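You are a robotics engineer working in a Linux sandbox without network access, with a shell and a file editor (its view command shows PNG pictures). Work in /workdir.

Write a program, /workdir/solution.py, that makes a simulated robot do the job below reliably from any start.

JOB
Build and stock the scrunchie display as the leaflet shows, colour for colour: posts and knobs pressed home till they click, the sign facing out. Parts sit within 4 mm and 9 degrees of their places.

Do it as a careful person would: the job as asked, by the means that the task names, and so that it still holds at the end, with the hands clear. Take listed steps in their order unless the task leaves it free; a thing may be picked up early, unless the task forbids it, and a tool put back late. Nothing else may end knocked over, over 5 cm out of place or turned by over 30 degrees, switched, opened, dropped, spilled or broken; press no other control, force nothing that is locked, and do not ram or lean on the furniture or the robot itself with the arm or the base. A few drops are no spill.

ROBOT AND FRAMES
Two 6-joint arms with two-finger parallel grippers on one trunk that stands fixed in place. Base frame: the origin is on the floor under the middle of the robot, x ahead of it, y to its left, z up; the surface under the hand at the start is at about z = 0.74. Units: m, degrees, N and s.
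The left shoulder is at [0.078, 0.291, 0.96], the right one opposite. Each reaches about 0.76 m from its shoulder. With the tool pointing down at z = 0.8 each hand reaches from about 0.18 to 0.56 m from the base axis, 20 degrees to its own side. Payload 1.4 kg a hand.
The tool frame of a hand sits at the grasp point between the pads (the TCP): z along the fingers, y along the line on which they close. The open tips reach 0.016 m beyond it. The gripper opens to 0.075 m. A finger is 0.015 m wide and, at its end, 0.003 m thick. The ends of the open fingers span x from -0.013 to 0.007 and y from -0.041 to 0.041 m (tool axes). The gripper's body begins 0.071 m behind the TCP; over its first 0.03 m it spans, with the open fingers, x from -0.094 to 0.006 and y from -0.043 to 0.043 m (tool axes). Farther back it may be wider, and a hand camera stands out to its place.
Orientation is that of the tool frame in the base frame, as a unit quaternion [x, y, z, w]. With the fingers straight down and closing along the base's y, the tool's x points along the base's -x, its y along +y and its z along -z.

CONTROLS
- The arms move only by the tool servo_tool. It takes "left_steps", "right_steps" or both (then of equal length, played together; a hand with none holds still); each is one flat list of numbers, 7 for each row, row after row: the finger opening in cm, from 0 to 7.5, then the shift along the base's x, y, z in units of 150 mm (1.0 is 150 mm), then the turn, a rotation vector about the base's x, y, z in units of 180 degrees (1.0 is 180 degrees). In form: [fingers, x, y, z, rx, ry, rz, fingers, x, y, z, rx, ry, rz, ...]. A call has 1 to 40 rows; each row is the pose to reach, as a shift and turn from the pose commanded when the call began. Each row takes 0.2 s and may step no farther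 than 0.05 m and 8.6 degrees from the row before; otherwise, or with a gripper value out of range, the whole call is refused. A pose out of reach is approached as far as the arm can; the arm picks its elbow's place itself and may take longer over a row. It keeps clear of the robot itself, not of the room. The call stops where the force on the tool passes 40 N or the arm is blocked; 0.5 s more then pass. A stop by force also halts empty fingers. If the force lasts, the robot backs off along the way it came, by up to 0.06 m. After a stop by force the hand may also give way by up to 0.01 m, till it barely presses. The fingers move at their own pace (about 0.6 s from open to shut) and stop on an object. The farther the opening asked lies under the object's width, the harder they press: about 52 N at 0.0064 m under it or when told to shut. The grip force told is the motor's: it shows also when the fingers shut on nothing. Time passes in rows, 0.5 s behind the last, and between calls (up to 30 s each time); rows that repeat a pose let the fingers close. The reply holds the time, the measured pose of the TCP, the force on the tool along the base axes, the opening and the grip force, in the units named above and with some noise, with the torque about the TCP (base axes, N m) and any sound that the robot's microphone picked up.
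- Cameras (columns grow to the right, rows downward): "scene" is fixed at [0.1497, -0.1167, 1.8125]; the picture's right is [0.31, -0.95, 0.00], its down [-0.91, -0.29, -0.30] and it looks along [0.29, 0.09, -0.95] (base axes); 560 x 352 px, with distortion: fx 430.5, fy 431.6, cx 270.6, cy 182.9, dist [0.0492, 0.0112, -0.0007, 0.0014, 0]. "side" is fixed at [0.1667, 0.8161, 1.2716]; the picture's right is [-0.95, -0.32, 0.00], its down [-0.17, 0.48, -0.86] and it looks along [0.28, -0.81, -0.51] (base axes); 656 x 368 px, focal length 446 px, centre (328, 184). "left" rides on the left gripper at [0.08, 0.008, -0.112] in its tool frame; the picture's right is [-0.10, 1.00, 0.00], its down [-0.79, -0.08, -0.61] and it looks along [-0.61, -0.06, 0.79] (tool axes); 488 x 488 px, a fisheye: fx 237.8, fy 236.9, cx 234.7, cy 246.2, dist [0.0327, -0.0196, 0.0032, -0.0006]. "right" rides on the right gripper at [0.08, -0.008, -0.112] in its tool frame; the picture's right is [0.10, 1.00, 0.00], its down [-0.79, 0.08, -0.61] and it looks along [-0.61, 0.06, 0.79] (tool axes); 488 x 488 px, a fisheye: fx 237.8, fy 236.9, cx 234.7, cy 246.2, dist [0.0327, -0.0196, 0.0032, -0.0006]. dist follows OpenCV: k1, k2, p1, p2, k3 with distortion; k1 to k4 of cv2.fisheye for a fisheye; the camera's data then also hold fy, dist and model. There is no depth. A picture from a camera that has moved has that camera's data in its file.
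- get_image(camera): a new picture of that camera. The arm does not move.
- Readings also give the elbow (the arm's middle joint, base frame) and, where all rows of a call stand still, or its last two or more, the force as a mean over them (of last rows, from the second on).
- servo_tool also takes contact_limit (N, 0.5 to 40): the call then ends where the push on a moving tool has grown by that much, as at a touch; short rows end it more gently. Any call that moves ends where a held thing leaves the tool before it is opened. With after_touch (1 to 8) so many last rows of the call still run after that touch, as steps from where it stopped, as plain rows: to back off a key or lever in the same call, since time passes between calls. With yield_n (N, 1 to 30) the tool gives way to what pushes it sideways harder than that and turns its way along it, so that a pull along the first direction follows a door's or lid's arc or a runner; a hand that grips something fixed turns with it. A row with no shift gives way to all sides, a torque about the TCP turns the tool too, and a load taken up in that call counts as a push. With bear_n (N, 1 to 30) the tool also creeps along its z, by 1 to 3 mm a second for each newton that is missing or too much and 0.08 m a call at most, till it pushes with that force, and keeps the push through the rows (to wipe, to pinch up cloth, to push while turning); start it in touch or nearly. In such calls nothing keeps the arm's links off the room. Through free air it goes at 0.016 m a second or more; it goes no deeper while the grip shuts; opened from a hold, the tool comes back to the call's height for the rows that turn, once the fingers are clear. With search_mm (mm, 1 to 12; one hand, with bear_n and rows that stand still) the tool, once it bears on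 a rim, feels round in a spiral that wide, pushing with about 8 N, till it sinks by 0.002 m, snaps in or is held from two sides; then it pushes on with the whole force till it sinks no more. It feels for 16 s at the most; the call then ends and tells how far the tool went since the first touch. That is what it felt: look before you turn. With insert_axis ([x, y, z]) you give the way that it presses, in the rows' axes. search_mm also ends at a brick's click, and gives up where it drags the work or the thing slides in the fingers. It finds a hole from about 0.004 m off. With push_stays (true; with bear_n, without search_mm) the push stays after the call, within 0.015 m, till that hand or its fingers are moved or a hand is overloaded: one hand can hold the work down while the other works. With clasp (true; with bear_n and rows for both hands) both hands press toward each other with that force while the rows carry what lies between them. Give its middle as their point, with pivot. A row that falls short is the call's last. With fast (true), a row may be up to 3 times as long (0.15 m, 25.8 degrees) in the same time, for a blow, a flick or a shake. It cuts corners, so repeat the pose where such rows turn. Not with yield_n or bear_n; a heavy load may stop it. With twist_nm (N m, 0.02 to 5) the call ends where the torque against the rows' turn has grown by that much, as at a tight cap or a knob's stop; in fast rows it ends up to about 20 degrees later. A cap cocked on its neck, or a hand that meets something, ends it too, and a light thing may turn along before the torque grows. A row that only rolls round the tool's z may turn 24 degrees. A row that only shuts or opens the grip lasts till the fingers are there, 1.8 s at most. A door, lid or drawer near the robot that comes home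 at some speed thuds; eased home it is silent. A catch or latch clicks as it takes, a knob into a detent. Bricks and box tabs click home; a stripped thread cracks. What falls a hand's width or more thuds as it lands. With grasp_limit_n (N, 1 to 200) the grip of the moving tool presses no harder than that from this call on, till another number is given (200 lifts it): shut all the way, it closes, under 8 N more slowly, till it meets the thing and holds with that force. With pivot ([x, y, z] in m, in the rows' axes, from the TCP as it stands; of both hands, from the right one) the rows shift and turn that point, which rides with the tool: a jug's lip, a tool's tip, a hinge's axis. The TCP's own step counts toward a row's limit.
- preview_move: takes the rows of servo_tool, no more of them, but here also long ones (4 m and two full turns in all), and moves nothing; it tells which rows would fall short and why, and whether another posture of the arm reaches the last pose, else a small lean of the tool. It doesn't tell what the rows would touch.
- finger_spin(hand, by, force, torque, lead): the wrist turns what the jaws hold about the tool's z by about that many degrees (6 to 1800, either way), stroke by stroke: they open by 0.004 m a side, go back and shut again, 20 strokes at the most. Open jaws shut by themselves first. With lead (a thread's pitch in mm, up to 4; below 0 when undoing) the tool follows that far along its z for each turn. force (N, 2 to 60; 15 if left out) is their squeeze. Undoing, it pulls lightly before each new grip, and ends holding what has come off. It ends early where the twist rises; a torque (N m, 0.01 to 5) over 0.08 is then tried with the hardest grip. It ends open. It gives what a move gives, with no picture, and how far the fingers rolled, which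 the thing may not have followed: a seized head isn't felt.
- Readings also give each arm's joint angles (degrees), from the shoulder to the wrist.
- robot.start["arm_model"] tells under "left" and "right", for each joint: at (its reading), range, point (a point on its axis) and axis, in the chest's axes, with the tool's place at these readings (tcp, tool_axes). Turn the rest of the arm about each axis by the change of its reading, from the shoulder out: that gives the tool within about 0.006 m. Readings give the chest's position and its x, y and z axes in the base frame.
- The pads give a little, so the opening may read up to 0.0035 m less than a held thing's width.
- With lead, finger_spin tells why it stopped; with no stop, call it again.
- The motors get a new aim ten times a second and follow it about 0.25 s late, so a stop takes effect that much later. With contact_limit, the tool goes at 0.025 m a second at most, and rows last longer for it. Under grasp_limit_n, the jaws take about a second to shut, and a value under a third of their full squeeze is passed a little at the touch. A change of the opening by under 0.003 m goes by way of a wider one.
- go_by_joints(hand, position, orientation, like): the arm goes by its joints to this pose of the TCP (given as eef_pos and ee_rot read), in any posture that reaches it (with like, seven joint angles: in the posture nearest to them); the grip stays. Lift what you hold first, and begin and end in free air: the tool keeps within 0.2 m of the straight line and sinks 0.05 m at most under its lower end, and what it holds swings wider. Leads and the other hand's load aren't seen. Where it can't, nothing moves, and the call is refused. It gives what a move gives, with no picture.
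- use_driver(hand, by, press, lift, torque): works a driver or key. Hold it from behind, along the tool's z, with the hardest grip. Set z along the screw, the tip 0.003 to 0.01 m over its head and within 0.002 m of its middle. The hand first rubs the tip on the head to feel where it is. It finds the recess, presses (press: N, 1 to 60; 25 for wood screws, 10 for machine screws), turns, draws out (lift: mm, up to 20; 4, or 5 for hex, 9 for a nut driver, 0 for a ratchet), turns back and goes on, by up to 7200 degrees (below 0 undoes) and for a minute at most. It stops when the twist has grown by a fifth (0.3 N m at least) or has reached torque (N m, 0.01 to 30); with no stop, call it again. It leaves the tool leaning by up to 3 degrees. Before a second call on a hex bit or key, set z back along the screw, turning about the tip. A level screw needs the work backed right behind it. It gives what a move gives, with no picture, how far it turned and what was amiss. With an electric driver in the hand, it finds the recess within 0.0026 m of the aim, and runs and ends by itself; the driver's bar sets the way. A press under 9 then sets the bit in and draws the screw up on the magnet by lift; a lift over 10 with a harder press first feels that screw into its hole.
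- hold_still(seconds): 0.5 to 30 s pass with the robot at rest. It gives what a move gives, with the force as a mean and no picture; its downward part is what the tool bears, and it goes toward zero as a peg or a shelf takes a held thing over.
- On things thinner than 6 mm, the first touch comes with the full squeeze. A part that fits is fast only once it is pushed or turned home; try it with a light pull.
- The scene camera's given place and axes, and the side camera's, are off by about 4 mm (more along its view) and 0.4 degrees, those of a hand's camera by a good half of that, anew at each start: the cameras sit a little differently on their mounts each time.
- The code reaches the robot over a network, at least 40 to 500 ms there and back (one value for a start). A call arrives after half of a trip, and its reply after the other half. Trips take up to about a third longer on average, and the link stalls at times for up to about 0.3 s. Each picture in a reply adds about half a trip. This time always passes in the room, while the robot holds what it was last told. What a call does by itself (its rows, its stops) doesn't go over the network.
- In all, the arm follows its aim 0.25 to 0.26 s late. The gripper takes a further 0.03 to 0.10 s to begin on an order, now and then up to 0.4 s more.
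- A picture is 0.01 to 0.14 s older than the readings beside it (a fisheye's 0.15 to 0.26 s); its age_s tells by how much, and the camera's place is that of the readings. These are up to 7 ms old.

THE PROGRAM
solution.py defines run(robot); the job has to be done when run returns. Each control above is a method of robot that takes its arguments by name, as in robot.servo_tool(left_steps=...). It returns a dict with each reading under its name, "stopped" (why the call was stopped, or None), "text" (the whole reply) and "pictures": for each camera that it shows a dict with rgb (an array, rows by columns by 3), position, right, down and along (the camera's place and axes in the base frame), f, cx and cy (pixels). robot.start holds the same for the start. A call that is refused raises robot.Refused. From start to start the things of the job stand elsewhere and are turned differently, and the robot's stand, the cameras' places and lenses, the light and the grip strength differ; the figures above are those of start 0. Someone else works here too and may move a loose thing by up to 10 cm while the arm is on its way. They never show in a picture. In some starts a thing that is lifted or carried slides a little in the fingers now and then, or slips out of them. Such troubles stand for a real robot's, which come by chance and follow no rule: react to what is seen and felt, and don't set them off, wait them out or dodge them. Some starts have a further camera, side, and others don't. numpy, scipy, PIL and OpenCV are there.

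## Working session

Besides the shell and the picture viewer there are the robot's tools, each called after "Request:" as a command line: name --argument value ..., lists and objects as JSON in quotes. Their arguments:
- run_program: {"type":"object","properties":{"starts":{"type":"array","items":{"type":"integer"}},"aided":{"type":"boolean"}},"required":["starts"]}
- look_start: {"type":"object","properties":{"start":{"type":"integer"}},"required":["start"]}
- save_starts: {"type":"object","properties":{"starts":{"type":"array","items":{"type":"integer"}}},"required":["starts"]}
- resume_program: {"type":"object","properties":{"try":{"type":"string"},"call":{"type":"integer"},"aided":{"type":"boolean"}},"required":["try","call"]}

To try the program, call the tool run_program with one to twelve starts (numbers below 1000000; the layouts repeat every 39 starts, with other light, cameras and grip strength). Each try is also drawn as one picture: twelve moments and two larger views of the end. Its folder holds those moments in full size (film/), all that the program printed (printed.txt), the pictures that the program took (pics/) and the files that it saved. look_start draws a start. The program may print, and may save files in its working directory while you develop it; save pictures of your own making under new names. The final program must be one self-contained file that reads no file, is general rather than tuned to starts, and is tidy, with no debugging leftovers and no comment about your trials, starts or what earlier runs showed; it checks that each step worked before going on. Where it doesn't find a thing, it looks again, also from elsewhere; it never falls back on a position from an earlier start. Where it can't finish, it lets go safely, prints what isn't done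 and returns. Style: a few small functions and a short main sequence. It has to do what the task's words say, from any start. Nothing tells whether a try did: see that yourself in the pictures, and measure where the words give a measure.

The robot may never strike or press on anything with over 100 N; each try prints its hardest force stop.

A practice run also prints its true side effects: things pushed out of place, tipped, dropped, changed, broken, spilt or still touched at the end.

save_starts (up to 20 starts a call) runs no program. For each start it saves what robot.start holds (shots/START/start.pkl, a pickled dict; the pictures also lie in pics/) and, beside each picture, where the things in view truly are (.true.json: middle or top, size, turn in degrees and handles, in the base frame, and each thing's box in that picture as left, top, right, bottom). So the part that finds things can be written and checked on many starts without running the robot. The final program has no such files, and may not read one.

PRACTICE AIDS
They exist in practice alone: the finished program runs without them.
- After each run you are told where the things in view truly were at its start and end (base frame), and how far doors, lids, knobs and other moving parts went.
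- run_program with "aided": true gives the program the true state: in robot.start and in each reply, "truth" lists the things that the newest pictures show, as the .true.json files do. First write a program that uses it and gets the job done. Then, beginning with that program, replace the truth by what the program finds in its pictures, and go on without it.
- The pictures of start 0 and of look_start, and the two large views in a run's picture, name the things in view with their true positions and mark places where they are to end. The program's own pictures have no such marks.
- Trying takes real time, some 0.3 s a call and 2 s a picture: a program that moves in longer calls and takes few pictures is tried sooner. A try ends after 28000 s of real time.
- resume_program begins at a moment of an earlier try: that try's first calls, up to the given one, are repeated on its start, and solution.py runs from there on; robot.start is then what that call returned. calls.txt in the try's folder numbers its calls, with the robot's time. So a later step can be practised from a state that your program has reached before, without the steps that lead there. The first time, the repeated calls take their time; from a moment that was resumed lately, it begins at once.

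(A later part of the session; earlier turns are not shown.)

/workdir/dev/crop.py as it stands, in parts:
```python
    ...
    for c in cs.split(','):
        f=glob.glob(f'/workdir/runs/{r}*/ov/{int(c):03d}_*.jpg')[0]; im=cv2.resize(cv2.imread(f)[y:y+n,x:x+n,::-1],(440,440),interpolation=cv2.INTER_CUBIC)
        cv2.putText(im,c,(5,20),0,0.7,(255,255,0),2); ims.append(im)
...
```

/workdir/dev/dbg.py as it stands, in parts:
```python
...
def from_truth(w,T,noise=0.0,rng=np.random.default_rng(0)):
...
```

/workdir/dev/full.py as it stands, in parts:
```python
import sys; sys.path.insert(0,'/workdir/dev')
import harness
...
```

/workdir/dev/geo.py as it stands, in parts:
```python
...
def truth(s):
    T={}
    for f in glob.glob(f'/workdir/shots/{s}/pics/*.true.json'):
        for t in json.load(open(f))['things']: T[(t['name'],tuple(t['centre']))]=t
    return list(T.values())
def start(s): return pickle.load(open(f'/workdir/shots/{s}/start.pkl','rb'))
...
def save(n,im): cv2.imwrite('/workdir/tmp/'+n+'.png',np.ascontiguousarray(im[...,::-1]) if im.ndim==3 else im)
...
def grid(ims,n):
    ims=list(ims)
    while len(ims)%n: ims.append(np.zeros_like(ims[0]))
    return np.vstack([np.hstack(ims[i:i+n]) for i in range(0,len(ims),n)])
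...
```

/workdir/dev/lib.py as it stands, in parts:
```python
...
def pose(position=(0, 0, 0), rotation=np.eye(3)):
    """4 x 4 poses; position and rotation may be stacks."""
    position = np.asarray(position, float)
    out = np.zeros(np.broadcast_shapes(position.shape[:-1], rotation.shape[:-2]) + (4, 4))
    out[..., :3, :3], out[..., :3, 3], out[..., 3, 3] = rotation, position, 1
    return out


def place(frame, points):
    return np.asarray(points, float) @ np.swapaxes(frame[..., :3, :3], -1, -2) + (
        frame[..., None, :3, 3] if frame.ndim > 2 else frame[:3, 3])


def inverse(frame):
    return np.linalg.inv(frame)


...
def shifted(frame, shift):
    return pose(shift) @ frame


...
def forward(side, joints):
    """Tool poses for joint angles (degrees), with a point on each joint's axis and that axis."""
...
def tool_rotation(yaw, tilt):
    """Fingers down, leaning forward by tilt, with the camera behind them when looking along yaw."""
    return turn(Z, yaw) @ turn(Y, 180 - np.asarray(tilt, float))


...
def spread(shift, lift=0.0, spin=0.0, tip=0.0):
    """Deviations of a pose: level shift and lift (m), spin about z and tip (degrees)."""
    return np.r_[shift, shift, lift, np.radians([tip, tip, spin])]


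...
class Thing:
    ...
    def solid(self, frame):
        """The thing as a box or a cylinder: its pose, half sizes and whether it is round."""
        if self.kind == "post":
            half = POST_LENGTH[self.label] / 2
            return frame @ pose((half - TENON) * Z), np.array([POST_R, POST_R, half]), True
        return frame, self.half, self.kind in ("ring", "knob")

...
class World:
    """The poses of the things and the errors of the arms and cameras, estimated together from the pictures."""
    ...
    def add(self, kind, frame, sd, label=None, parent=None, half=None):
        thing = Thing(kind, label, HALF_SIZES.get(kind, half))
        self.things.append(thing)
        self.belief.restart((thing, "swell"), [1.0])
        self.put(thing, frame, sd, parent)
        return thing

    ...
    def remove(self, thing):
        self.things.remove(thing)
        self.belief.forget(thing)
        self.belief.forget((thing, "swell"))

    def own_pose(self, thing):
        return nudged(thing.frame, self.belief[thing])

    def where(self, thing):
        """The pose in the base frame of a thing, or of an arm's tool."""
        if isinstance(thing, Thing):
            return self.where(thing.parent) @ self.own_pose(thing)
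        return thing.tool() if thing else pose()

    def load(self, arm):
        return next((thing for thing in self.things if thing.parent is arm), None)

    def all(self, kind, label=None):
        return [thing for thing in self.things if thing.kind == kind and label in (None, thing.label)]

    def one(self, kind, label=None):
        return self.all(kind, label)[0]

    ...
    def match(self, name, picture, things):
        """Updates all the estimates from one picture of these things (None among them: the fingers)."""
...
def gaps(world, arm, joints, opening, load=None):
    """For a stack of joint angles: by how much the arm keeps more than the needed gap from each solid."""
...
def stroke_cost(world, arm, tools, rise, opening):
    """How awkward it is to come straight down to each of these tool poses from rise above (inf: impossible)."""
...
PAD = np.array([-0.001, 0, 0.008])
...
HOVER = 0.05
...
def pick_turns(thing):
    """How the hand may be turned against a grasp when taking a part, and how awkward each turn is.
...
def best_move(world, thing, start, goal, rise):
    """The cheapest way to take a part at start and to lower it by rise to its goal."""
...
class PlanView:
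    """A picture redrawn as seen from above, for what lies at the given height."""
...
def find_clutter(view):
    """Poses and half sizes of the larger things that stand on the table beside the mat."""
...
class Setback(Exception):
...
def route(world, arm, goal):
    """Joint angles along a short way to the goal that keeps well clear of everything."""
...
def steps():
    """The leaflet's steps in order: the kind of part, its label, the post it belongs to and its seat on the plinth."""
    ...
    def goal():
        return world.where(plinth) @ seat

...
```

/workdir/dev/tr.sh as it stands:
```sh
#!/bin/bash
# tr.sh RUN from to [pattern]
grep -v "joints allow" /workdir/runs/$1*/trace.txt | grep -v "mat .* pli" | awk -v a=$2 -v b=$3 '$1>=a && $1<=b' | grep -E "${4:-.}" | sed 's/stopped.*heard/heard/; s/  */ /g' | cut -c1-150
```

```bash
cd /workdir; dev/tr.sh 017_start1 410 443; echo; dev/tr.sh 017_start3 425 483
```

```text
411 left kno 0.85/1.0 [-0.2 -0.1 -0.1][-0. 0. -0.] err [ 7.9 4.4 -0.6] tilt 0/0
411 plan_move sign None at [0.625 0.01 0.778] cost 9.9 left tilt 50 direct
414 left sig 0.86/1.0 [0.1 0. 0. ][-0. 0.1 0.1] err [7.8 4.6 0. ] tilt 0/0
414 sightings []
417 left sig 0.82/1.0 [-0. -0.1 0.1][ 0.2 -0. -0. ] err [7.8 4.5 0.1] tilt 0/0
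422 servo left {'grasp_limit_n': 10} heard None w 0.0063 F [1.3, 0.6, 1.6] []
424 servo left {'grasp_limit_n': 30} heard None w 0.0039 F [1.8, -0.4, -1.3] []
426 left sig 0.77/0.6 [ 0.2 -1.1 -2.4][-3.7 1.4 -0.1] err [ 8.2 3.6 -1.8] tilt 14/14
426 left sig 0.80/0.6 [-0. -0.1 0.1][0.1 0.1 0.1] err [ 8.1 3.5 -1.8] tilt 14/13
429 left sig 0.71/0.7 [ 0.1 -0.2 -6.1][-0.5 0.2 -0. ] err [ 7.7 1.1 -9.7] tilt 4/1
429 left sig 0.70/0.7 [-0. -0. -0.2][ 0.3 -0.1 0. ] err [ 7.7 1.1 -9.9] tilt 4/1
430 come_down [-3.1 2.3 1.1] rot [ 1.1 0.5 -0.1] far 0.0
432 left sig 0.70/0.8 [-0.2 1. -0.4][4.3 0.3 0. ] err [ 7.6 2.7 -9.6] tilt 4/5
432 left sig 0.73/0.8 [ 0. 0. -0.][ 0.2 0. -0. ] err [ 7.6 2.8 -9.6] tilt 4/5
433 come_down [-1.9 1.5 1.9] rot [ 2. 0.1 -0.5] far 0.0
434 come_down [-0.9 0.1 3.7] rot [ 0.2 0.2 -0.1] far 0.0
435 servo left {'contact_limit': 7} heard None w 0.0039 F [0.1, 0.4, -0.4] []
435 bear_down [-4.8 0.9 -9.6] rot [ 0.8 0.9 -0.2] far 0.0
439 left sig 0.59/1.0 [ 0.5 -0.1 0.9][ 0.2 -0.1 -0.6] err [11.8 0.3 -9.1] tilt 0/0

427 right kno 0.78/1.0 [ 0.3 -0.2 0.2][-0. -0. -0.] err [ 1.8 1.4 -0.3] tilt 0/0
427 plan_move sign None at [ 0.569 -0.143 0.778] cost 4.0 right tilt 0 direct
431 right sig 0.52/1.0 [ 1.2 1.8 -0. ][-0.1 -0.2 0.1] err [ 3. -11. -0.] tilt 0/0
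431 sightings []
434 right sig 0.72/1.0 [-0.3 0.8 0. ][ 0.2 -0. 0.1] err [ 2.7 -10.1 -0. ] tilt 0/0
439 servo right {'grasp_limit_n': 10} heard None w 0.0048 F [1.4, 0.4, 0.3] []
441 servo right {'grasp_limit_n': 30} heard None w 0.0044 F [-1.0, -0.4, -0.8] []
443 right sig 0.64/0.7 [0.2 2.4 0.3][ 2.6 -0.2 0.6] err [ 2. -6.6 0. ] tilt 1/3
443 right sig 0.69/0.7 [ 0.5 1.8 -0. ][-0. -1.3 -0.5] err [ 2.5 -4.7 0. ] tilt 1/3
444 servo right {} heard None w 0.0044 F [-1.3, 0.0, -0.5] []
444 PRINT Setback: the right arm stopped on its way: stopped in row 14 (right hand): the force on the tool passed its limit at 40 N (the readings are 
445 text ['stops so far: 1, the hardest at 40 N']
446 servo right {} heard None w 0.0044 F [-2.8, -0.8, -2.2] []
447 text ['stops so far: 2, the hardest at 40 N']
448 text ['stops so far: 2, the hardest at 40 N']
450 sightings []
451 text ['stops so far: 2, the hardest at 40 N']
452 text ['stops so far: 2, the hardest at 40 N']
454 right sig 0.82/0.6 [-0.3 3.4 0.4][-10. -1.4 -0.2] err [-0.8 14.5 3.4] tilt 7/10
454 right sig 0.78/0.7 [-0.1 -0.4 0. ][-0.2 0.6 -0.2] err [-0.9 14.1 3.4] tilt 7/10
455 text ['stops so far: 2, the hardest at 40 N']
455 come_down [-1.6 2. 13.8] rot [ 0.1 -0.3 0.4] far 0.0
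457 right sig 0.83/0.8 [ 1.4 -9. 0.7][-6.6 -0.2 -0.5] err [1.1 5.6 4.8] tilt 15/6
457 right sig 0.84/0.8 [-0.1 -0.4 -0. ][-0.1 0.4 0. ] err [1. 5.3 4.8] tilt 15/7
458 text ['stops so far: 2, the hardest at 40 N']
458 come_down [-0. -3.1 7.5] rot [-2. -0.1 -0.4] far 0.0
459 text ['stops so far: 2, the hardest at 40 N']
459 come_down [-0.7 -0.1 6. ] rot [-0.3 0. -0.3] far 0.0
460 servo right {'contact_limit': 7} heard None w 0.0044 F [-1.0, 0.2, -0.4] []
460 bear_down [-1.6 0.9 6.6] rot [-0.2 -0.1 -0.1] far 0.0
461 text ['stops so far: 2, the hardest at 40 N']
461 come_down [-0.5 2.4 1.7] rot [ 0.1 0.2 -0.2] far 1.3
463 right sig 0.83/0.8 [-0.6 -1.7 3.3][ 1.5 2.4 -0.3] err [0.4 6.3 4.2] tilt 15/3
463 right sig 0.83/0.8 [-0.1 -0.1 0.1][0. 0.3 0.1] err [0.3 6.2 4.3] tilt 15/3
464 text ['stops so far: 2, the hardest at 40 N']
464 come_down [-1.4 -1.2 2.7] rot [ 0.3 1.3 -0.2] far 1.3
465 text ['stops so far: 2, the hardest at 40 N']
465 come_down [0.7 1. 6.3] rot [ 0.1 -0.1 -0.2] far 1.3
466 servo right {'contact_limit': 7} heard None w 0.0044 F [-0.2, 1.1, 0.2] []
466 bear_down [-0.5 8.5 -5. ] rot [ 1.3 -0.2 0.1] far 1.3
467 servo right {'contact_limit': 12} heard None w 0.0044 F [-0.2, 0.4, 0.5] []
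467 bear_down [-2.6 8.7 -5.5] rot [ 1.4 0. -0.1] far 1.3
468 text ['stops so far: 2, the hardest at 40 N']
468 come_down [ 1.9 0.8 -4.9] rot [-0.1 -0.5 0.5] far -1.3
470 right sig 0.82/0.8 [ 1.3 -5.9 -3.5][-1.6 -3.3 0.1] err [ 0.6 6.2 -10.2] tilt 5/4
470 right sig 0.80/0.9 [-0.4 0.1 -0.2][ 0.1 -0.1 -0.1] err [ 0.2 6.3 -10.3] tilt 5/4
471 text ['stops so far: 2, the hardest at 40 N']
471 come_down [ 2.6 -2.5 2.8] rot [-0.7 -1.2 -0.3] far -1.3
472 text ['stops so far: 2, the hardest at 40 N']
472 come_down [ 0.6 -1.7 3.9] rot [-0.1 -0.6 -0.3] far -1.3
473 servo right {'contact_limit': 7} heard None w 0.0044 F [2.3, 1.3, 1.4] []
473 bear_down [ 2.9 -0.2 -9.4] rot [ 0.2 -0.9 -0.3] far -1.3
474 text ['stops so far: 2, the hardest at 40 N']
475 text ['stops so far: 2, the hardest at 40 N']
477 right sig 0.47/1.0 [-0.1 0. -0.8][-0.1 0.2 1.4] err [ -2.4 6.9 -10.8] tilt 0/0
478 text ['stops so far: 2, the hardest at 40 N']
480 right sig 0.76/0.5 [1.4 0.3 6.8][ 0.2 0.5 -0.3] err [-1. 7.3 -3.2] tilt 0/1
481 text ['stops so far: 2, the hardest at 40 N']
483 right sig 0.05/0.3 [-0.1 0.3 -0. ][-0. -0. -0.] err [ -2.6 7.4 -10. ] tilt 0/0
483 PRINT Setback: the sign has not stayed in its place
```

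```bash
cd /workdir/dev; cat > crop2.py <<'E'
# raw + overlay crops: python crop2.py x0 y0 size RUN:call ...
import sys; sys.path.insert(0,'/workdir/dev')
from geo import *
import pickle
x,y,n=map(int,sys.argv[1:4]); ims=[]
for a in sys.argv[4:]:
    r,cs=a.split(':')
    for c in cs.split(','):
        f=glob.glob(f'/workdir/runs/{r}*/ov/{int(c):03d}_*.jpg')[0]; im=cv2.resize(cv2.imread(f)[y:y+n,x:x+n,::-1],(400,400),interpolation=cv2.INTER_CUBIC)
        cv2.putText(im,c,(5,20),0,0.7,(255,255,0),2); ims.append(im)
save('a',grid(ims,min(4,len(ims))))
E
python crop2.py 200 200 560 017_start1:426,429,432,439 017_start3:434,443,454,457,463,470,477,480
```

```text
(no output)
```

View /workdir/tmp/a.png

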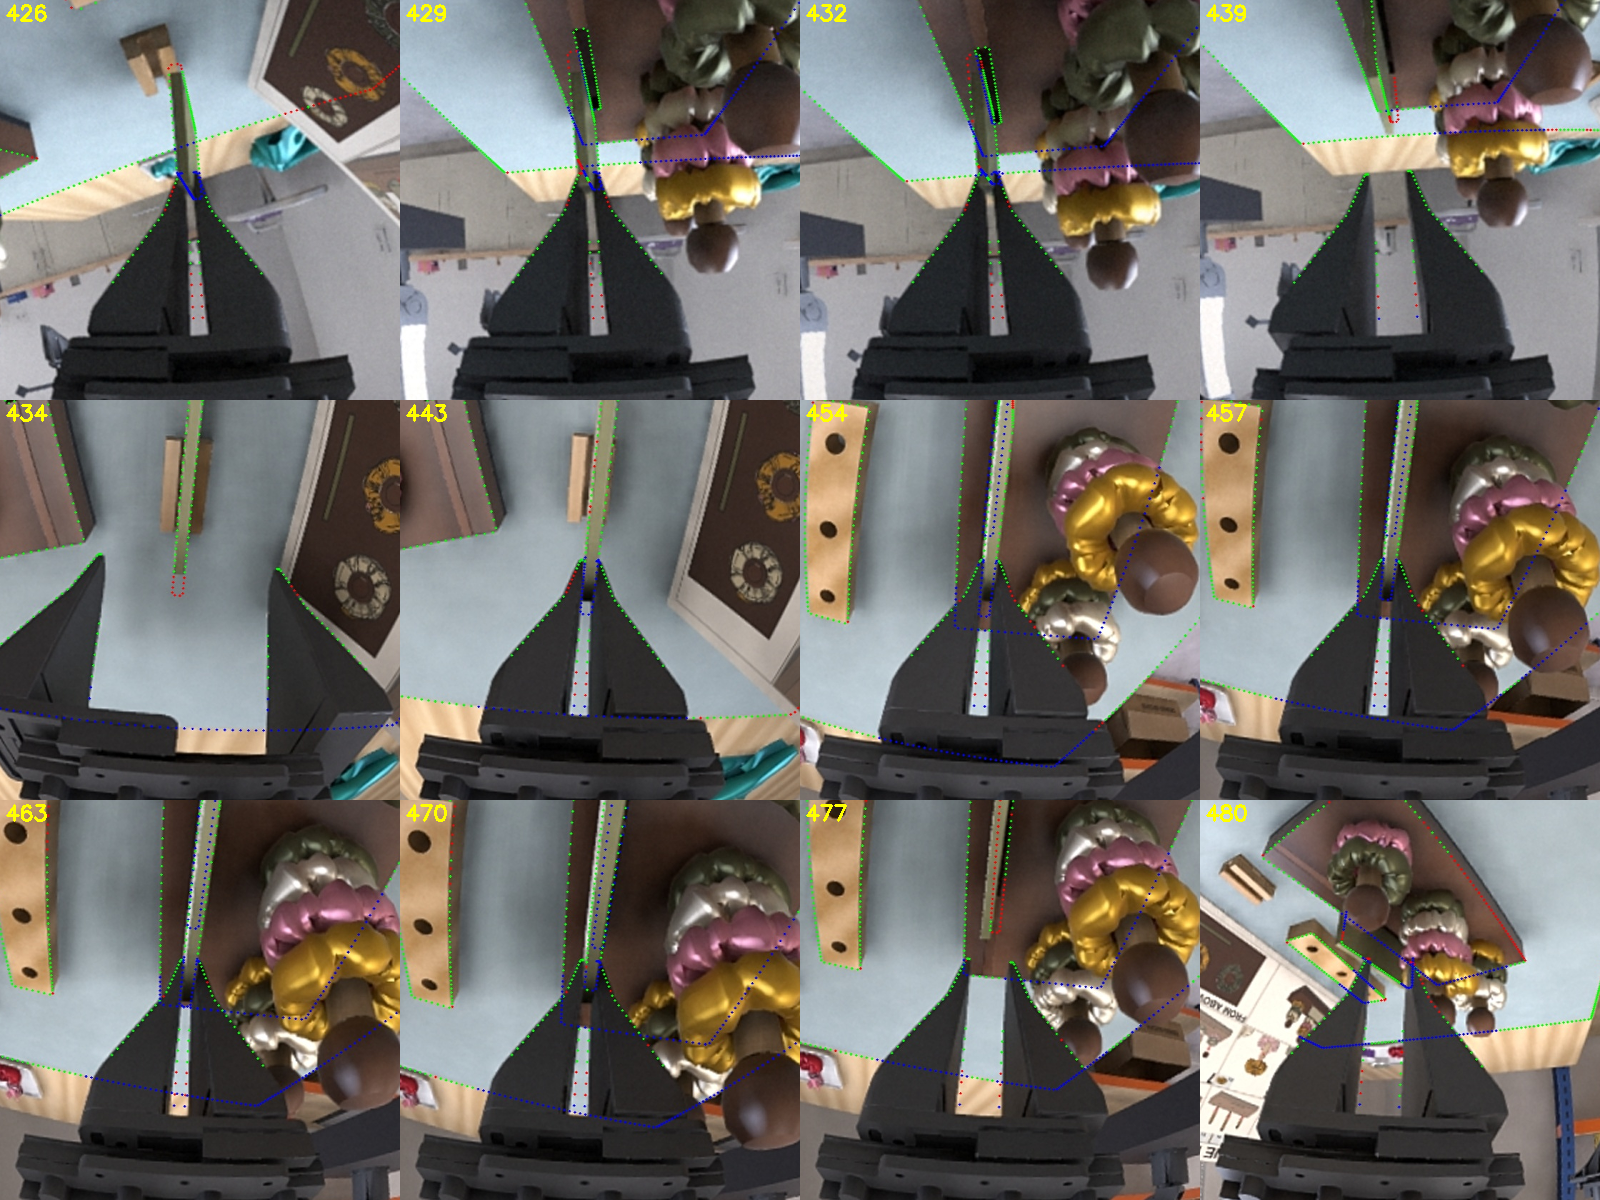

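```bash
cd /workdir/dev; export OMP_NUM_THREADS=1 OPENBLAS_NUM_THREADS=1; cat > t48.py <<'E'
from dbg import *
np.set_printoptions(precision=3,suppress=True,linewidth=200)
last=None
for f in sorted(glob.glob('/workdir/runs/017_start3/snap/*.pkl')):
    w,name,pic,T=pickle.load(open(f,'rb'))
    for t in T or []:
        if t['name']=='name sign':
            c=tuple(np.round(t['centre'],3))
            if c!=last: print(f[-14:],np.array(c),t['yaw'],t['tilt'])
            last=c
    if '443' in f: break
w.match(name,pic,[None,w.one('mat'),w.one('plinth'),w.one('rack')])
arm=w.arms['right']; part=w.load(arm); kind,label,post,seat=list(steps())[-1]; goal=w.where(w.one('plinth'))@seat
g=shifted(goal@inverse(w.own_pose(part)),0.0325*Z); way=route(w,arm,g); names=['table','leaf']+[x.kind for x in w.things if not x.held]+['stand']
G=gaps(w,arm,way,arm.opening,part)
for j,gg in zip(way,G):
    tool,pts,_=forward(-1,j); print(j.round(0),tool[:3,3],pts[2],pts[3],names[gg.argmin()],round(gg.min()*1000),round(gg[1]*1000))
E
python t48.py; sed -n 442,450p ../runs/017_start3/calls.txt; ls ../runs/017_start3/film
```

```text
/004_scene.pkl [ 0.567 -0.145  0.778] -90.0 0
/402_right.pkl [ 0.567 -0.13   0.778] -90.0 0
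/443_right.pkl [ 0.569 -0.131  0.813] -90.0 1
[ 11.  57.  45.  69.  91. 100.] [ 0.583 -0.161  0.871] [ 0.298 -0.255  1.102] [ 0.546 -0.209  1.108] holder 49 59
[ 11.  57.  39.  72.  91. 100.] [ 0.591 -0.16   0.901] [ 0.297 -0.255  1.103] [ 0.543 -0.209  1.135] leaf 64 64
[ 11.  57.  34.  75.  91. 100.] [ 0.596 -0.159  0.93 ] [ 0.297 -0.256  1.105] [ 0.538 -0.211  1.162] leaf 72 72
[ 11.  57.  28.  78.  91. 100.] [ 0.599 -0.159  0.96 ] [ 0.296 -0.256  1.106] [ 0.53  -0.212  1.188] leaf 82 82
[ 11.  56.  22.  82.  91. 100.] [ 0.599 -0.159  0.989] [ 0.295 -0.256  1.107] [ 0.52  -0.215  1.214] leaf 94 94
[ 10.  56.  17.  85.  91. 100.] [ 0.597 -0.16   1.017] [ 0.295 -0.257  1.108] [ 0.507 -0.217  1.238] leaf 109 109
[11. 56. 17. 85. 91. 94.] [ 0.59  -0.151  1.015] [ 0.294 -0.253  1.108] [ 0.506 -0.21   1.237] leaf 112 112
[12. 56. 17. 85. 91. 89.] [ 0.584 -0.143  1.014] [ 0.293 -0.249  1.107] [ 0.505 -0.202  1.237] leaf 115 115
[13. 56. 17. 85. 91. 84.] [ 0.578 -0.135  1.012] [ 0.293 -0.245  1.107] [ 0.503 -0.195  1.237] leaf 119 119
[14. 56. 17. 85. 91. 79.] [ 0.572 -0.128  1.01 ] [ 0.292 -0.241  1.107] [ 0.502 -0.187  1.236] leaf 122 122
[15. 56. 17. 85. 91. 73.] [ 0.566 -0.121  1.008] [ 0.291 -0.237  1.107] [ 0.5   -0.18   1.236] knob 116 126
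[16. 56. 17. 85. 91. 68.] [ 0.559 -0.115  1.006] [ 0.29  -0.233  1.107] [ 0.498 -0.172  1.236] knob 104 130
[17. 56. 17. 85. 91. 63.] [ 0.554 -0.109  1.004] [ 0.289 -0.229  1.106] [ 0.496 -0.165  1.235] knob 93 134
[18. 56. 17. 85. 91. 58.] [ 0.548 -0.103  1.003] [ 0.288 -0.225  1.106] [ 0.494 -0.158  1.235] knob 82 137
[19. 56. 17. 85. 91. 52.] [ 0.542 -0.098  1.001] [ 0.287 -0.221  1.106] [ 0.492 -0.15   1.234] knob 73 141
[20. 56. 17. 85. 91. 47.] [ 0.537 -0.094  0.999] [ 0.285 -0.218  1.106] [ 0.49  -0.143  1.234] knob 64 144
[21. 57. 17. 85. 91. 42.] [ 0.532 -0.089  0.998] [ 0.284 -0.214  1.106] [ 0.487 -0.136  1.234] knob 57 147
[22. 57. 17. 85. 91. 37.] [ 0.527 -0.085  0.997] [ 0.283 -0.21   1.105] [ 0.484 -0.128  1.233] knob 51 151
[23. 57. 17. 85. 91. 31.] [ 0.523 -0.081  0.995] [ 0.281 -0.206  1.105] [ 0.482 -0.121  1.233] knob 46 154
[24. 57. 17. 85. 91. 26.] [ 0.519 -0.077  0.994] [ 0.28  -0.202  1.105] [ 0.479 -0.114  1.233] knob 43 157
[25. 57. 17. 85. 91. 21.] [ 0.515 -0.073  0.993] [ 0.278 -0.199  1.105] [ 0.476 -0.107  1.232] knob 41 159
[26. 57. 17. 85. 91. 16.] [ 0.512 -0.07   0.993] [ 0.277 -0.195  1.105] [ 0.473 -0.1    1.232] knob 40 162
[27. 57. 17. 85. 91. 10.] [ 0.509 -0.066  0.992] [ 0.275 -0.191  1.105] [ 0.47  -0.093  1.231] knob 40 165
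[28. 57. 17. 85. 91.  5.] [ 0.507 -0.062  0.991] [ 0.273 -0.188  1.104] [ 0.466 -0.086  1.231] knob 41 167
[29. 57. 17. 85. 91. -0.] [ 0.504 -0.058  0.991] [ 0.271 -0.184  1.104] [ 0.463 -0.079  1.231] knob 42 169
[30. 57. 17. 85. 90. -5.] [ 0.502 -0.054  0.991] [ 0.27  -0.18   1.104] [ 0.459 -0.072  1.23 ] knob 44 172
[ 31.  57.  17.  85.  90. -11.] [ 0.501 -0.05   0.99 ] [ 0.268 -0.177  1.104] [ 0.456 -0.065  1.23 ] knob 47 174
[ 32.  57.  17.  85.  90. -16.] [ 0.499 -0.045  0.99 ] [ 0.266 -0.173  1.104] [ 0.452 -0.059  1.23 ] knob 50 176
[ 33.  57.  17.  85.  90. -21.] [ 0.498 -0.04   0.99 ] [ 0.264 -0.17   1.103] [ 0.448 -0.052  1.229] knob 53 178
[ 34.  57.  17.  85.  90. -26.] [ 0.497 -0.035  0.991] [ 0.262 -0.166  1.103] [ 0.444 -0.046  1.229] knob 56 180
[ 35.  57.  17.  85.  90. -32.] [ 0.496 -0.03   0.991] [ 0.259 -0.163  1.103] [ 0.44  -0.039  1.228] knob 59 182
[ 35.  57.  17.  85.  90. -37.] [ 0.495 -0.024  0.991] [ 0.257 -0.16   1.103] [ 0.436 -0.033  1.228] knob 63 184
[ 36.  57.  17.  85.  90. -42.] [ 0.494 -0.018  0.992] [ 0.255 -0.156  1.103] [ 0.431 -0.026  1.228] knob 66 186
[ 37.  57.  17.  85.  90. -47.] [ 0.493 -0.011  0.992] [ 0.252 -0.153  1.102] [ 0.427 -0.02   1.227] knob 70 187
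[ 38.  57.  17.  85.  90. -53.] [ 0.492 -0.004  0.993] [ 0.25  -0.15   1.102] [ 0.422 -0.014  1.227] knob 75 182
[ 39.  57.  17.  85.  90. -58.] [0.491 0.004 0.994] [ 0.248 -0.146  1.102] [ 0.417 -0.007  1.227] knob 79 177
[ 40.  57.  17.  85.  90. -63.] [0.489 0.011 0.995] [ 0.245 -0.143  1.102] [ 0.413 -0.001  1.226] knob 84 173
[ 40.  58.  23.  82.  90. -63.] [0.489 0.012 0.967] [ 0.245 -0.143  1.102] [0.422 0.007 1.201] knob 72 162
[ 40.  58.  29.  79.  90. -63.] [0.487 0.01  0.938] [ 0.245 -0.143  1.101] [0.429 0.013 1.175] ring 61 153
[ 40.  58.  35.  75.  90. -63.] [0.482 0.007 0.909] [ 0.245 -0.142  1.101] [0.434 0.018 1.149] ring 48 145
[ 40.  58.  41.  72.  90. -63.] [0.475 0.002 0.881] [ 0.245 -0.142  1.101] [0.437 0.021 1.121] ring 37 140
[ 40.  58.  48.  69.  90. -63.] [ 0.466 -0.006  0.853] [ 0.245 -0.142  1.101] [0.437 0.022 1.094] plinth 22 139
442 838.6 s hold_still
443 838.8 s get_image
444 843.2 s servo_tool
445 844.7 s servo_tool
446 846.0 s servo_tool
447 849.6 s servo_tool
448 852.9 s servo_tool
449 854.1 s hold_still
450 854.4 s get_image
00_0s.png
01_49s.png
02_98s.png
03_161s.png
04_253s.png
05_399s.png
06_646s.png
07_800s.png
08_933s.png
09_1004s.png
10_1131s.png
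11_1197s.png
```

```bash
cd /workdir/dev; export OMP_NUM_THREADS=1 OPENBLAS_NUM_THREADS=1; cat > t49.py <<'E'
# true positions over time: report things that jump while not held
from dbg import *
import sys
np.set_printoptions(precision=3,suppress=True,linewidth=200)
for r in sys.argv[1:]:
    last={}; print(r)
    for f in sorted(glob.glob(f'/workdir/runs/{r}/snap/*.pkl')):
        w,name,pic,T=pickle.load(open(f,'rb')); n=f.split('/')[-1][:3]
        for t in T or []:
            k=t.get('id',t['name']); c=np.array(t['centre'])
            if c[2]>0.785 and 'post' not in k or c[2]>0.815: continue
            L=last.setdefault(k,[])
            m=[e for e in L if np.linalg.norm(e[0]-c)<0.003]
            if m: m[0][2]=n
            else: L.append([c,n,n])
    for k,L in last.items(): print('  ',k,[(c[:2].round(3).tolist(),a,b) for c,a,b in L])
E
python t49.py 017_start3; ./tr.sh 017_start3 370 410 "plan_move|kno"
```

```text
017_start3
   display plinth [([0.438, -0.062], '004', '606')]
   pink sample scrunchie [([0.316, 0.165], '004', '120'), ([0.436, 0.265], '004', '258')]
   green sample scrunchie [([0.286, -0.055], '004', '187'), ([0.311, 0.306], '004', '233'), ([0.566, -0.378], '004', '142')]
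   cream sample scrunchie [([0.329, -0.289], '004', '209'), ([0.466, 0.385], '004', '280'), ([0.466, 0.385], '285', '285')]
   gold sample scrunchie [([0.355, -0.417], '004', '164'), ([0.573, 0.304], '004', '302'), ([0.359, -0.417], '169', '169')]
   name sign [([0.567, -0.145], '004', '399'), ([0.567, -0.13], '402', '434')]
   short post [([0.567, 0.02], '004', '041'), ([0.44, -0.144], '058', '606')]
   post knob [([0.598, -0.224], '004', '405'), ([0.314, -0.202], '004', '379'), ([0.313, -0.203], '386', '386'), ([0.6, -0.224], '412', '412')]
   tall post [([0.567, -0.04], '004', '064')]
   medium post [([0.567, 0.08], '004', '090'), ([0.405, 0.013], '111', '606')]
373 right kno 0.73/1.0 [-0.1 0. -0.4][ 0. 0. -0.] 
373 plan_move knob None at [ 0.314 -0.202 0.764] cost 3.3 right tilt 15 direct
376 right kno 0.84/1.0 [ 0.3 1.2 -0.1][0. 0. 0.] err [ 0.3 1.2 -0.1] tilt 0/0
376 sightings ['knob 0.65 0.316,-0.198']
379 right kno 0.81/1.0 [ 0. -0.1 -0.1][0. 0. 0.] err [ 0.4 1.2 -0.2] tilt 0/0
386 right kno 0.86/0.5 [-1.2 -1.1 1. ][-0. -0. 0.] err [-0.3 0.6 0.1] tilt 1/0
386 right kno 0.85/0.5 [-0.3 -0.2 -0.2][-0. 0. -0.] err [ 0.6 1.5 -1. ] tilt 1/0
389 right kno 0.83/0.5 [-1.9 -0.8 1.4][ 0. -0. -0.] err [0.9 1.3 0.1] tilt 2/1
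389 right kno 0.84/0.5 [-0.4 -0.1 -0.2][-0. 0. -0.] err [ 2.3 2. -1.4] tilt 2/1
392 right kno 0.61/0.6 [-3.7 -1.3 -3.4][-0. 0. -0.] err [-0.9 0.8 -4.7] tilt 2/1
392 right kno 0.60/0.6 [-0.4 0.1 -0.3][ 0. 0. -0.] err [-1.3 0.9 -5. ] tilt 2/1
399 right kno 0.82/1.0 [ 0.2 -0.1 0.1][ 0. -0. -0.] err [ 1.7 2.1 -0.9] tilt 0/0
399 plan_move knob None at [ 0.6 -0.222 0.764] cost 6.0 right tilt 15 direct
402 right kno 0.83/1.0 [3.4 0.7 0. ][0. 0. 0.] err [5.4 2.7 0. ] tilt 0/0
402 sightings ['knob 0.92 0.604,-0.220']
405 right kno 0.84/1.0 [-0.4 -0.2 -0.1][0. 0. 0.] err [ 5. 2.5 -0.1] tilt 0/0
```

```bash
cd /workdir/dev; export OMP_NUM_THREADS=1 OPENBLAS_NUM_THREADS=1; cat > t50.py <<'E'
# true in-hand pose (truth centre in the estimated tool frame, frame offset removed by the plinth) through each hold
from dbg import *
import sys
np.set_printoptions(precision=1,suppress=True,linewidth=200)
for r in sys.argv[1:]:
    print(r); cur=None; rows=[]; off=np.zeros(3)
    def flush():
        if len(rows)>1:
            A=np.array([x[1] for x in rows]); d=A-A[0]
            if abs(d).max()>2.5: print('  ',cur,[(n,(a-A[0]).round(0).tolist()) for n,a in rows[1:]])
    for f in sorted(glob.glob(f'/workdir/runs/{r}/snap/*.pkl')):
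        w,name,pic,T=pickle.load(open(f,'rb')); n=f.split('/')[-1][:3]
        if name=='scene' or not w.all('rack'): continue
        P=[t for t in T if 'plinth' in t['name']]
        if P: off=w.where(w.one('plinth'))[:3,3]-P[0]['centre']
        a=w.arms[name]; t=w.load(a)
        if not t: flush(); rows=[]; continue
        w.match(name,pic,[None,w.one('mat'),w.one('plinth'),w.one('rack')]); cur=t.kind
        key={'ring':'scrunchie','post':str(t.label)+' post','knob':'knob','sign':'sign'}[t.kind]; c=t.solid(w.where(t))[0][:3,3]
        C=[x for x in T if key in x['name'] and np.linalg.norm(x['centre']+off-c)<0.03]
        if C:
            x=min(C,key=lambda x:np.linalg.norm(x['centre']+off-c)); rows.append((n,1000*place(inverse(a.tool()),x['centre']+off)))
E
python t50.py 017_start1 017_start3 > /tmp/o1 & python t50.py 017_start4 017_start5 015_start7 > /tmp/o2; wait; cat /tmp/o1 /tmp/o2 | cut -c1-220
```

```text
017_start1
   ring [('247', [1.0, -3.0, -1.0]), ('250', [1.0, -4.0, -1.0])]
   ring [('273', [-2.0, 3.0, -1.0]), ('276', [-1.0, 3.0, -1.0])]
   sign [('429', [0.0, 0.0, -3.0]), ('432', [1.0, 0.0, -2.0])]
017_start3
   ring [('288', [-1.0, 3.0, -0.0]), ('291', [-0.0, 3.0, 0.0])]
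   sign [('454', [1.0, 1.0, 3.0]), ('457', [2.0, 2.0, 1.0]), ('463', [3.0, 2.0, -4.0]), ('470', [5.0, 1.0, -16.0])]
017_start4
   ring [('126', [-3.0, 2.0, 2.0]), ('129', [-3.0, 3.0, 2.0])]
   ring [('154', [-1.0, 5.0, 2.0]), ('157', [-1.0, 5.0, 1.0])]
   ring [('177', [1.0, -4.0, -0.0]), ('180', [1.0, -4.0, -0.0])]
   ring [('224', [0.0, -3.0, -1.0]), ('227', [0.0, -2.0, -1.0])]
   ring [('248', [-1.0, 5.0, 1.0]), ('251', [-1.0, 4.0, 0.0])]
   ring [('295', [-3.0, 0.0, 2.0]), ('298', [-2.0, 1.0, 2.0])]
   ring [('320', [-2.0, -1.0, 1.0]), ('323', [-3.0, -1.0, 2.0])]
   knob [('396', [-4.0, -1.0, 1.0]), ('399', [-3.0, -1.0, 1.0])]
   sign [('420', [-3.0, -2.0, 0.0]), ('423', [-3.0, -2.0, -0.0]), ('429', [-3.0, -2.0, -0.0]), ('435', [-3.0, -2.0, 0.0]), ('441', [-3.0, -1.0, -0.0])]
017_start5
   ring [('326', [3.0, -2.0, -1.0]), ('329', [2.0, -1.0, -1.0])]
015_start7
   ring [('126', [1.0, -3.0, 5.0]), ('129', [0.0, -2.0, 5.0])]
   ring [('242', [-1.0, -3.0, 1.0]), ('245', [-2.0, -3.0, 0.0])]
   ring [('268', [-3.0, 1.0, 2.0]), ('271', [-3.0, 1.0, 2.0])]
```

```bash
cd /workdir/dev; export OMP_NUM_THREADS=1 OPENBLAS_NUM_THREADS=1; cat > t51.py <<'E'
# sign: per arm, which (side, tilt) can be picked / put
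from dbg import *
import sys
from multiprocessing import Pool
def world(s):
    class F: start=geo.start(s)
    w=World(F); from_truth(w,geo.truth(s)); pl=w.one('plinth')
    for fr,h in find_clutter(PlanView(w,'scene',F.start['pictures']['scene'],0.755)): w.add('clutter',fr,spread(0),half=h)
    for t in [t for t in w.things if t.kind in ('ring','knob','post')]: w.remove(t)
    for kind,label,post,seat in list(steps())[:-1]: w.add(kind,seat,spread(0.0005),label,pl)
    return w
def job(s):
    w=world(s); pl=w.where(w.one('plinth')); sg=w.one('sign'); goal=pl@list(steps())[-1][3]
    out=f"{s}: plinth {pl[0,3]:.2f},{pl[1,3]:.2f} yaw {np.degrees(np.arctan2(pl[1,0],pl[0,0])):.0f} sign {w.where(sg)[0,3]:.2f},{w.where(sg)[1,3]:.2f} "
    m=best_move(w,sg,w.where(sg),goal,0.03); out+=f"cost {m.cost:.0f}"
    if m.cost>7:
      tl=range(-70,81,10)
      for arm in w.arms.values():
        for side in (0,180):
            H=np.array([[pose([x,0,0.013],tool_rotation(side,t))@pose(-PAD) for x in (-0.028,0,0.028)] for t in tl]); turns,_=pick_turns(sg)
            pk=stroke_cost(w,arm,w.where(sg)@turns[:,None,None]@H,HOVER,0.03).min((0,2)); pt=stroke_cost(w,arm,goal@H,0.03,0.015).min(1)
            f=lambda c:''.join('.' if not np.isfinite(v) else str(min(9,int(v))) for v in c)
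            out+=f"\n     {arm.name:5s} {side:3d} pick {f(pk)} put {f(pt)}"
    return out
if __name__=='__main__':
  with Pool(2) as p:
    for o in p.map(job,[int(a) for a in sys.argv[1:]] or range(39)): print(o)
E
python t51.py
```

```text
0: plinth 0.35,0.07 yaw 10 sign 0.52,-0.09 cost 5
1: plinth 0.46,0.10 yaw -84 sign 0.62,0.01 cost 8
     left    0 pick .........3223... put ......32.31012..
     left  180 pick ...43335........ put ...4322.........
     right   0 pick ..323345........ put ................
     right 180 pick .........33223.. put .........335....
2: plinth 0.43,0.06 yaw 104 sign 0.57,-0.09 cost 17
     left    0 pick .........4322... put ................
     left  180 pick ................ put .........335....
     right   0 pick ..00011123...... put .........51012..
     right 180 pick .....432110002.. put ...4321.........
3: plinth 0.44,-0.06 yaw 102 sign 0.57,-0.14 cost 6
4: plinth 0.40,0.07 yaw -91 sign 0.57,-0.09 cost 5
5: plinth 0.37,0.03 yaw -90 sign 0.52,-0.09 cost 3
6: plinth 0.32,-0.02 yaw -90 sign 0.47,-0.14 cost 2
7: plinth 0.42,-0.02 yaw -90 sign 0.57,-0.14 cost 5
8: plinth 0.38,0.07 yaw -90 sign 0.52,-0.04 cost 2
9: plinth 0.43,0.07 yaw 36 sign 0.62,-0.09 cost 14
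     left    0 pick ...........44... put ......92.31012..
     left  180 pick ...75........... put ...43100........
     right   0 pick ..32222334...... put .........31012..
     right 180 pick .......3322223.. put ................
10: plinth 0.47,-0.07 yaw -89 sign 0.61,-0.19 cost 8
     left    0 pick ................ put .........31012..
     left  180 pick ................ put ................
     right   0 pick ..4222222224.... put ......43........
     right 180 pick ....5332211224.. put ......00.335....
11: plinth 0.37,-0.04 yaw -86 sign 0.62,-0.14 cost 8
     left    0 pick ................ put ......92.31012..
     left  180 pick ................ put ................
     right   0 pick ..322222234..... put ................
     right 180 pick ......33221223.. put .....200.335....
12: plinth 0.36,0.07 yaw -90 sign 0.51,-0.05 cost 2
13: plinth 0.42,0.13 yaw -90 sign 0.57,0.01 cost 3
14: plinth 0.48,0.00 yaw 92 sign 0.57,-0.09 cost inf
     left    0 pick .........4322... put ................
     left  180 pick ................ put .........335....
     right   0 pick ..11111123...... put .........51012..
     right 180 pick ......32111102.. put ...5322.........
15: plinth 0.35,-0.02 yaw -167 sign 0.51,-0.11 cost 3
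16: plinth 0.37,0.13 yaw -90 sign 0.52,0.01 cost 2
17: plinth 0.47,-0.07 yaw -90 sign 0.62,-0.19 cost 8
     left    0 pick ................ put .........31012..
     left  180 pick ................ put ................
     right   0 pick ..4222222235.... put ......44........
     right 180 pick .....332221224.. put ......10.335....
18: plinth 0.42,-0.01 yaw 85 sign 0.52,-0.14 cost 8
     left    0 pick .........4211... put ......5.........
     left  180 pick ................ put .........335....
     right   0 pick ..00000001...... put .........31012..
     right 180 pick ...61110000002.. put ................
19: plinth 0.34,0.14 yaw 2 sign 0.52,-0.04 cost 7
20: plinth 0.42,-0.04 yaw -102 sign 0.57,-0.19 cost 5
21: plinth 0.30,0.12 yaw -70 sign 0.52,0.01 cost 2
22: plinth 0.47,0.03 yaw -90 sign 0.62,-0.09 cost 9
     left    0 pick ...........44... put .......2.31012..
     left  180 pick ...75........... put ...4332.........
     right   0 pick ..32222334...... put ................
     right 180 pick .......3322223.. put .........335....
23: plinth 0.37,0.07 yaw -88 sign 0.52,-0.05 cost 2
24: plinth 0.45,-0.01 yaw 159 sign 0.62,-0.14 cost 8
     left    0 pick ................ put ................
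     left  180 pick ................ put .........334....
     right   0 pick ..322222234..... put ......44........
     right 180 pick ......33221223.. put .........335....
25: plinth 0.52,0.11 yaw -89 sign 0.62,-0.04 cost 11
     left    0 pick ................ put ......92.31012..
     left  180 pick ................ put ...43201........
     right   0 pick ..3222336....... put ................
     right 180 pick ........532223.. put ..........45....
26: plinth 0.34,-0.04 yaw -132 sign 0.52,-0.14 cost 3
27: plinth 0.39,0.11 yaw 178 sign 0.56,-0.06 cost 5
28: plinth 0.42,0.03 yaw -90 sign 0.57,-0.09 cost 5
29: plinth 0.50,0.18 yaw 179 sign 0.67,-0.04 cost inf
     left    0 pick ................ put ................
     left  180 pick ................ put .......2.334....
     right   0 pick ................ put ................
     right 180 pick ...........445.. put ................
30: plinth 0.47,0.03 yaw -90 sign 0.62,-0.09 cost 9
     left    0 pick ...........44... put .......2.31012..
     left  180 pick ...75........... put ...4332.........
     right   0 pick ..32222334...... put ................
     right 180 pick .......3322223.. put .........335....
31: plinth 0.34,0.02 yaw 13 sign 0.52,-0.14 cost 4
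32: plinth 0.32,-0.04 yaw 93 sign 0.52,-0.19 cost 4
33: plinth 0.42,-0.02 yaw -90 sign 0.57,-0.14 cost 5
34: plinth 0.44,0.08 yaw -80 sign 0.57,-0.10 cost 5
35: plinth 0.42,0.05 yaw 96 sign 0.52,-0.09 cost 23
     left    0 pick ........42111... put ................
     left  180 pick ................ put .........335....
     right   0 pick ..0000011....... put .........31014..
     right 180 pick ....3211000002.. put ...643..........
36: plinth 0.40,-0.06 yaw -92 sign 0.57,-0.19 cost 5
37: plinth 0.47,0.03 yaw -90 sign 0.62,-0.09 cost 9
     left    0 pick ...........44... put .......2.31012..
     left  180 pick ...75........... put ...4332.........
     right   0 pick ..32222334...... put ................
     right 180 pick .......3322223.. put .........335....
38: plinth 0.39,0.00 yaw 65 sign 0.52,-0.10 cost 13
     left    0 pick ........42101... put ......32.5......
     left  180 pick ................ put ......71.335....
     right   0 pick ..00000012...... put .........31012..
     right 180 pick ....3211000002.. put ................
```

```bash
cd /workdir; dev/tr.sh 017_start4 404 452 | grep -v text; for r in 1 3 4 5; do echo $r $(grep -E "bear_down|plan_move (post|knob|sign)" runs/017_start$r/trace.txt | awk '{if ($2=="plan_move") printf " %s:", substr($3,1,1); else printf "x"}'); done; dev/tr.sh 017_start5 1 480 "bear_down|sig " | tail -22
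```

```text
405 right kno 0.68/1.0 [-0.3 0.2 -0.3][ 0. 0. -0.] err [10.2 11.1 -0.8] tilt 0/0
405 plan_move sign None at [ 0.582 -0.074 0.778] cost 4.9 right tilt 30 direct
408 right sig 0.80/1.0 [-0.5 0.6 0.2][ 0.1 0.2 -0. ] err [11.2 13.4 0.2] tilt 0/0
408 sightings []
411 right sig 0.79/1.0 [-0. 0.2 0.1][ 0.1 -0. -0.1] err [11.1 13.6 0.3] tilt 0/0
413 servo right {'grasp_limit_n': 10} heard None w 0.0045 F [-0.6, -1.0, -0.3] []
415 servo right {'grasp_limit_n': 30} heard None w 0.0042 F [2.3, 0.1, -0.4] []
417 right sig 0.83/0.3 [-0.9 -0.3 1. ][-0.1 1.2 0.5] err [10.7 13.7 1. ] tilt 4/4
417 right sig 0.81/0.3 [-1. 0.2 0.3][-0.1 0.7 0.3] err [10.6 14.3 0.3] tilt 4/4
420 right sig 0.84/0.3 [-0.3 -1. 1.3][-1.6 0.1 -0.5] err [ 9. 10.7 0.1] tilt 0/2
420 right sig 0.83/0.3 [-0.4 0.3 0.5][-0.2 0.1 -0.4] err [ 8.9 12. -0.8] tilt 0/1
421 come_down [-0.1 -1.6 2.8] rot [-0.1 -0.3 -0. ] far 0.0
423 right sig 0.79/0.3 [-0.2 -1.3 -0.5][ 0.1 0.1 -0.5] err [ 9.8 10.6 -2.2] tilt 1/0
423 right sig 0.83/0.3 [-0.3 0.4 0.5][-0.2 0. -0.5] err [ 9.7 12.2 -1.2] tilt 1/0
424 come_down [-0.8 -0.9 5.2] rot [-0.1 0.3 -0.1] far 0.0
425 come_down [-0.2 -0. 4.4] rot [-0.1 -0.1 -0.1] far 0.0
426 servo right {'contact_limit': 7} heard None w 0.0042 F [-1.1, 0.0, -0.6] []
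426 bear_down [-1.6 -1.2 -0.9] rot [-0.1 0.1 -0.1] far 0.0
427 come_down [ 1.1 -1.2 5.2] rot [-0.1 0.1 -0. ] far 1.3
429 right sig 0.82/0.3 [-0.3 -0.5 1. ][-0.5 -0.1 -0.4] err [ 9.4 11.3 -0.6] tilt 1/0
429 right sig 0.82/0.3 [-0.3 0.2 0.4][-0.1 -0.1 -0.4] err [ 9.4 12. -1.3] tilt 1/0
430 come_down [-0.3 2. 3. ] rot [-0.3 0. 0.2] far 1.3
431 come_down [1.2 2.5 4.9] rot [ 0.2 -0.3 0.1] far 1.3
432 servo right {'contact_limit': 7} heard None w 0.0042 F [0.6, -0.5, 1.0] []
432 bear_down [ 0.5 1.5 -0.8] rot [ 0.2 -0.1 -0. ] far 1.3
433 come_down [-2.3 -0.6 3.4] rot [0. 0.5 0.2] far -1.3
435 right sig 0.86/0.3 [-0.2 -0.5 1.1][-1.1 -0. -0.4] err [ 9.2 10.8 -0.2] tilt 1/1
435 right sig 0.85/0.3 [-0.3 0.3 0.5][-0.2 -0. -0.4] err [ 9.1 11.6 -0.9] tilt 1/0
436 come_down [1.1 0.9 5.6] rot [-0.2 -0. -0.1] far -1.3
437 come_down [-1.7 -3.5 5.5] rot [-0. 0.2 -0.1] far -1.3
438 servo right {'contact_limit': 7} heard None w 0.0042 F [-2.4, -1.2, -0.6] []
438 bear_down [-2.7 -4.6 -0.8] rot [-0.1 0.4 -0.1] far -1.3
439 come_down [ 0.8 -0.1 5.5] rot [0.1 0.2 0.2] far 2.6
441 right sig 0.82/0.3 [-0.2 -0.4 0.9][-1.3 0.3 -0.5] err [ 9.4 11.6 -0.9] tilt 1/1
441 right sig 0.82/0.3 [-0.3 0.3 0.4][-0.2 0.2 -0.4] err [ 9.3 12.4 -1.4] tilt 1/0
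442 come_down [-0.4 0.9 4.7] rot [-0.1 -0. 0.1] far 2.6
443 come_down [1.2 2.7 4.7] rot [ 0. -0. -0.3] far 2.6
444 servo right {'contact_limit': 7} heard None w 0.0042 F [1.1, 0.6, 0.8] []
444 bear_down [ -0.1 2.1 -11.1] rot [ 0. 0.3 -0.2] far 2.6
448 right sig 0.85/0.9 [0.2 0. 0.2][-0. -0.1 -0.3] err [10. 10.5 0.2] tilt 0/0
1 p:x p:x p:xx k:xxx k:x k:x s:x
3 p:x p:x p:xx k:xxxxxxxx k:x k:xx s:xxxx
4 p:x p:x p:x k:x k:x k:x s:xxxx
5 p:x p:x p:x k:x k:x k:x s:xxxxxx
428 left sig 0.85/0.4 [-0.2 -0.3 0.5][0.2 0.1 0.3] err [ 6. -1.6 -0.6] tilt 0/0
431 left sig 0.85/0.4 [-0.1 -0.4 0.7][ 0.4 -0. 0.1] err [ 6.6 -1.9 -0.7] tilt 0/1
431 left sig 0.84/0.4 [-0.1 -0.3 0.5][ 0.2 -0.1 0.2] err [ 6.5 -1.8 -0.9] tilt 0/1
434 left sig 0.86/0.4 [-0.2 0.3 0.2][-0.7 0.1 -0.1] err [ 6.2 -0.9 -1.9] tilt 0/1
434 left sig 0.86/0.4 [-0.2 0.1 -0.2][-0.1 0.1 -0.1] err [ 6.1 -1.1 -2.2] tilt 0/0
436 bear_down [-1.1 -0.3 -1.5] rot [-0.5 0.2 0. ] far 0.0
439 left sig 0.86/0.4 [-0.2 -0.4 1.1][ 0. 0.2 -0.1] err [ 6.1 -2.2 -0.8] tilt 1/1
439 left sig 0.86/0.4 [-0.3 -0.4 0.6][ 0.2 0.1 -0. ] err [ 6. -2.2 -1.2] tilt 1/1
442 bear_down [-1.3 0.6 -0.9] rot [0. 0.3 0. ] far 1.3
445 left sig 0.77/0.4 [ 0.2 -0.2 0.6][ 1.7 -0.3 0.3] err [ 7.1 -2. -0.9] tilt 0/1
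445 left sig 0.77/0.4 [ 0.2 -0.4 0.7][ 0.3 -0.2 0.4] err [ 7.1 -2.2 -0.8] tilt 0/1
447 bear_down [-2. 1.1 -0.5] rot [0.1 0.4 0.4] far -1.3
450 left sig 0.74/0.4 [ 0.3 -0.8 -0.7][ 3.2 -0.1 0.7] err [ 7. -2.3 -2.2] tilt 0/3
450 left sig 0.76/0.4 [ 0.1 -0. -0. ][0. 0.1 0.1] err [ 7.1 -2.3 -2.2] tilt 0/3
453 bear_down [-1.3 -6.3 0.5] rot [-1.3 -0.3 -0.7] far 2.6
456 left sig 0.68/0.4 [-0. 0.6 -0.3][-0.1 0.2 -0.1] err [ 6.9 -2.3 -0.5] tilt 1/0
456 left sig 0.68/0.4 [-0.1 0.2 -0.3][-0.1 0.2 -0. ] err [ 6.8 -2.7 -0.5] tilt 1/0
459 bear_down [ 0.6 0.4 -0.1] rot [-0.8 -0.1 -0.3] far -2.6
462 left sig 0.86/0.4 [-0.4 0.5 0.6][-1.9 0.3 -0.4] err [ 5.9 -3.1 0.3] tilt 1/2
462 left sig 0.84/0.4 [-0.5 0.2 -0.3][-0.2 0.2 -0.5] err [ 5.8 -3.4 -0.6] tilt 1/0
465 bear_down [ -0.5 -4.6 -10.2] rot [-0.6 0. -0.1] far 4.0
469 left sig 0.84/1.0 [ 0.3 -0.1 0.7][ 0.3 0.1 -0.3] err [6.3 1.1 0.7] tilt 0/0
```

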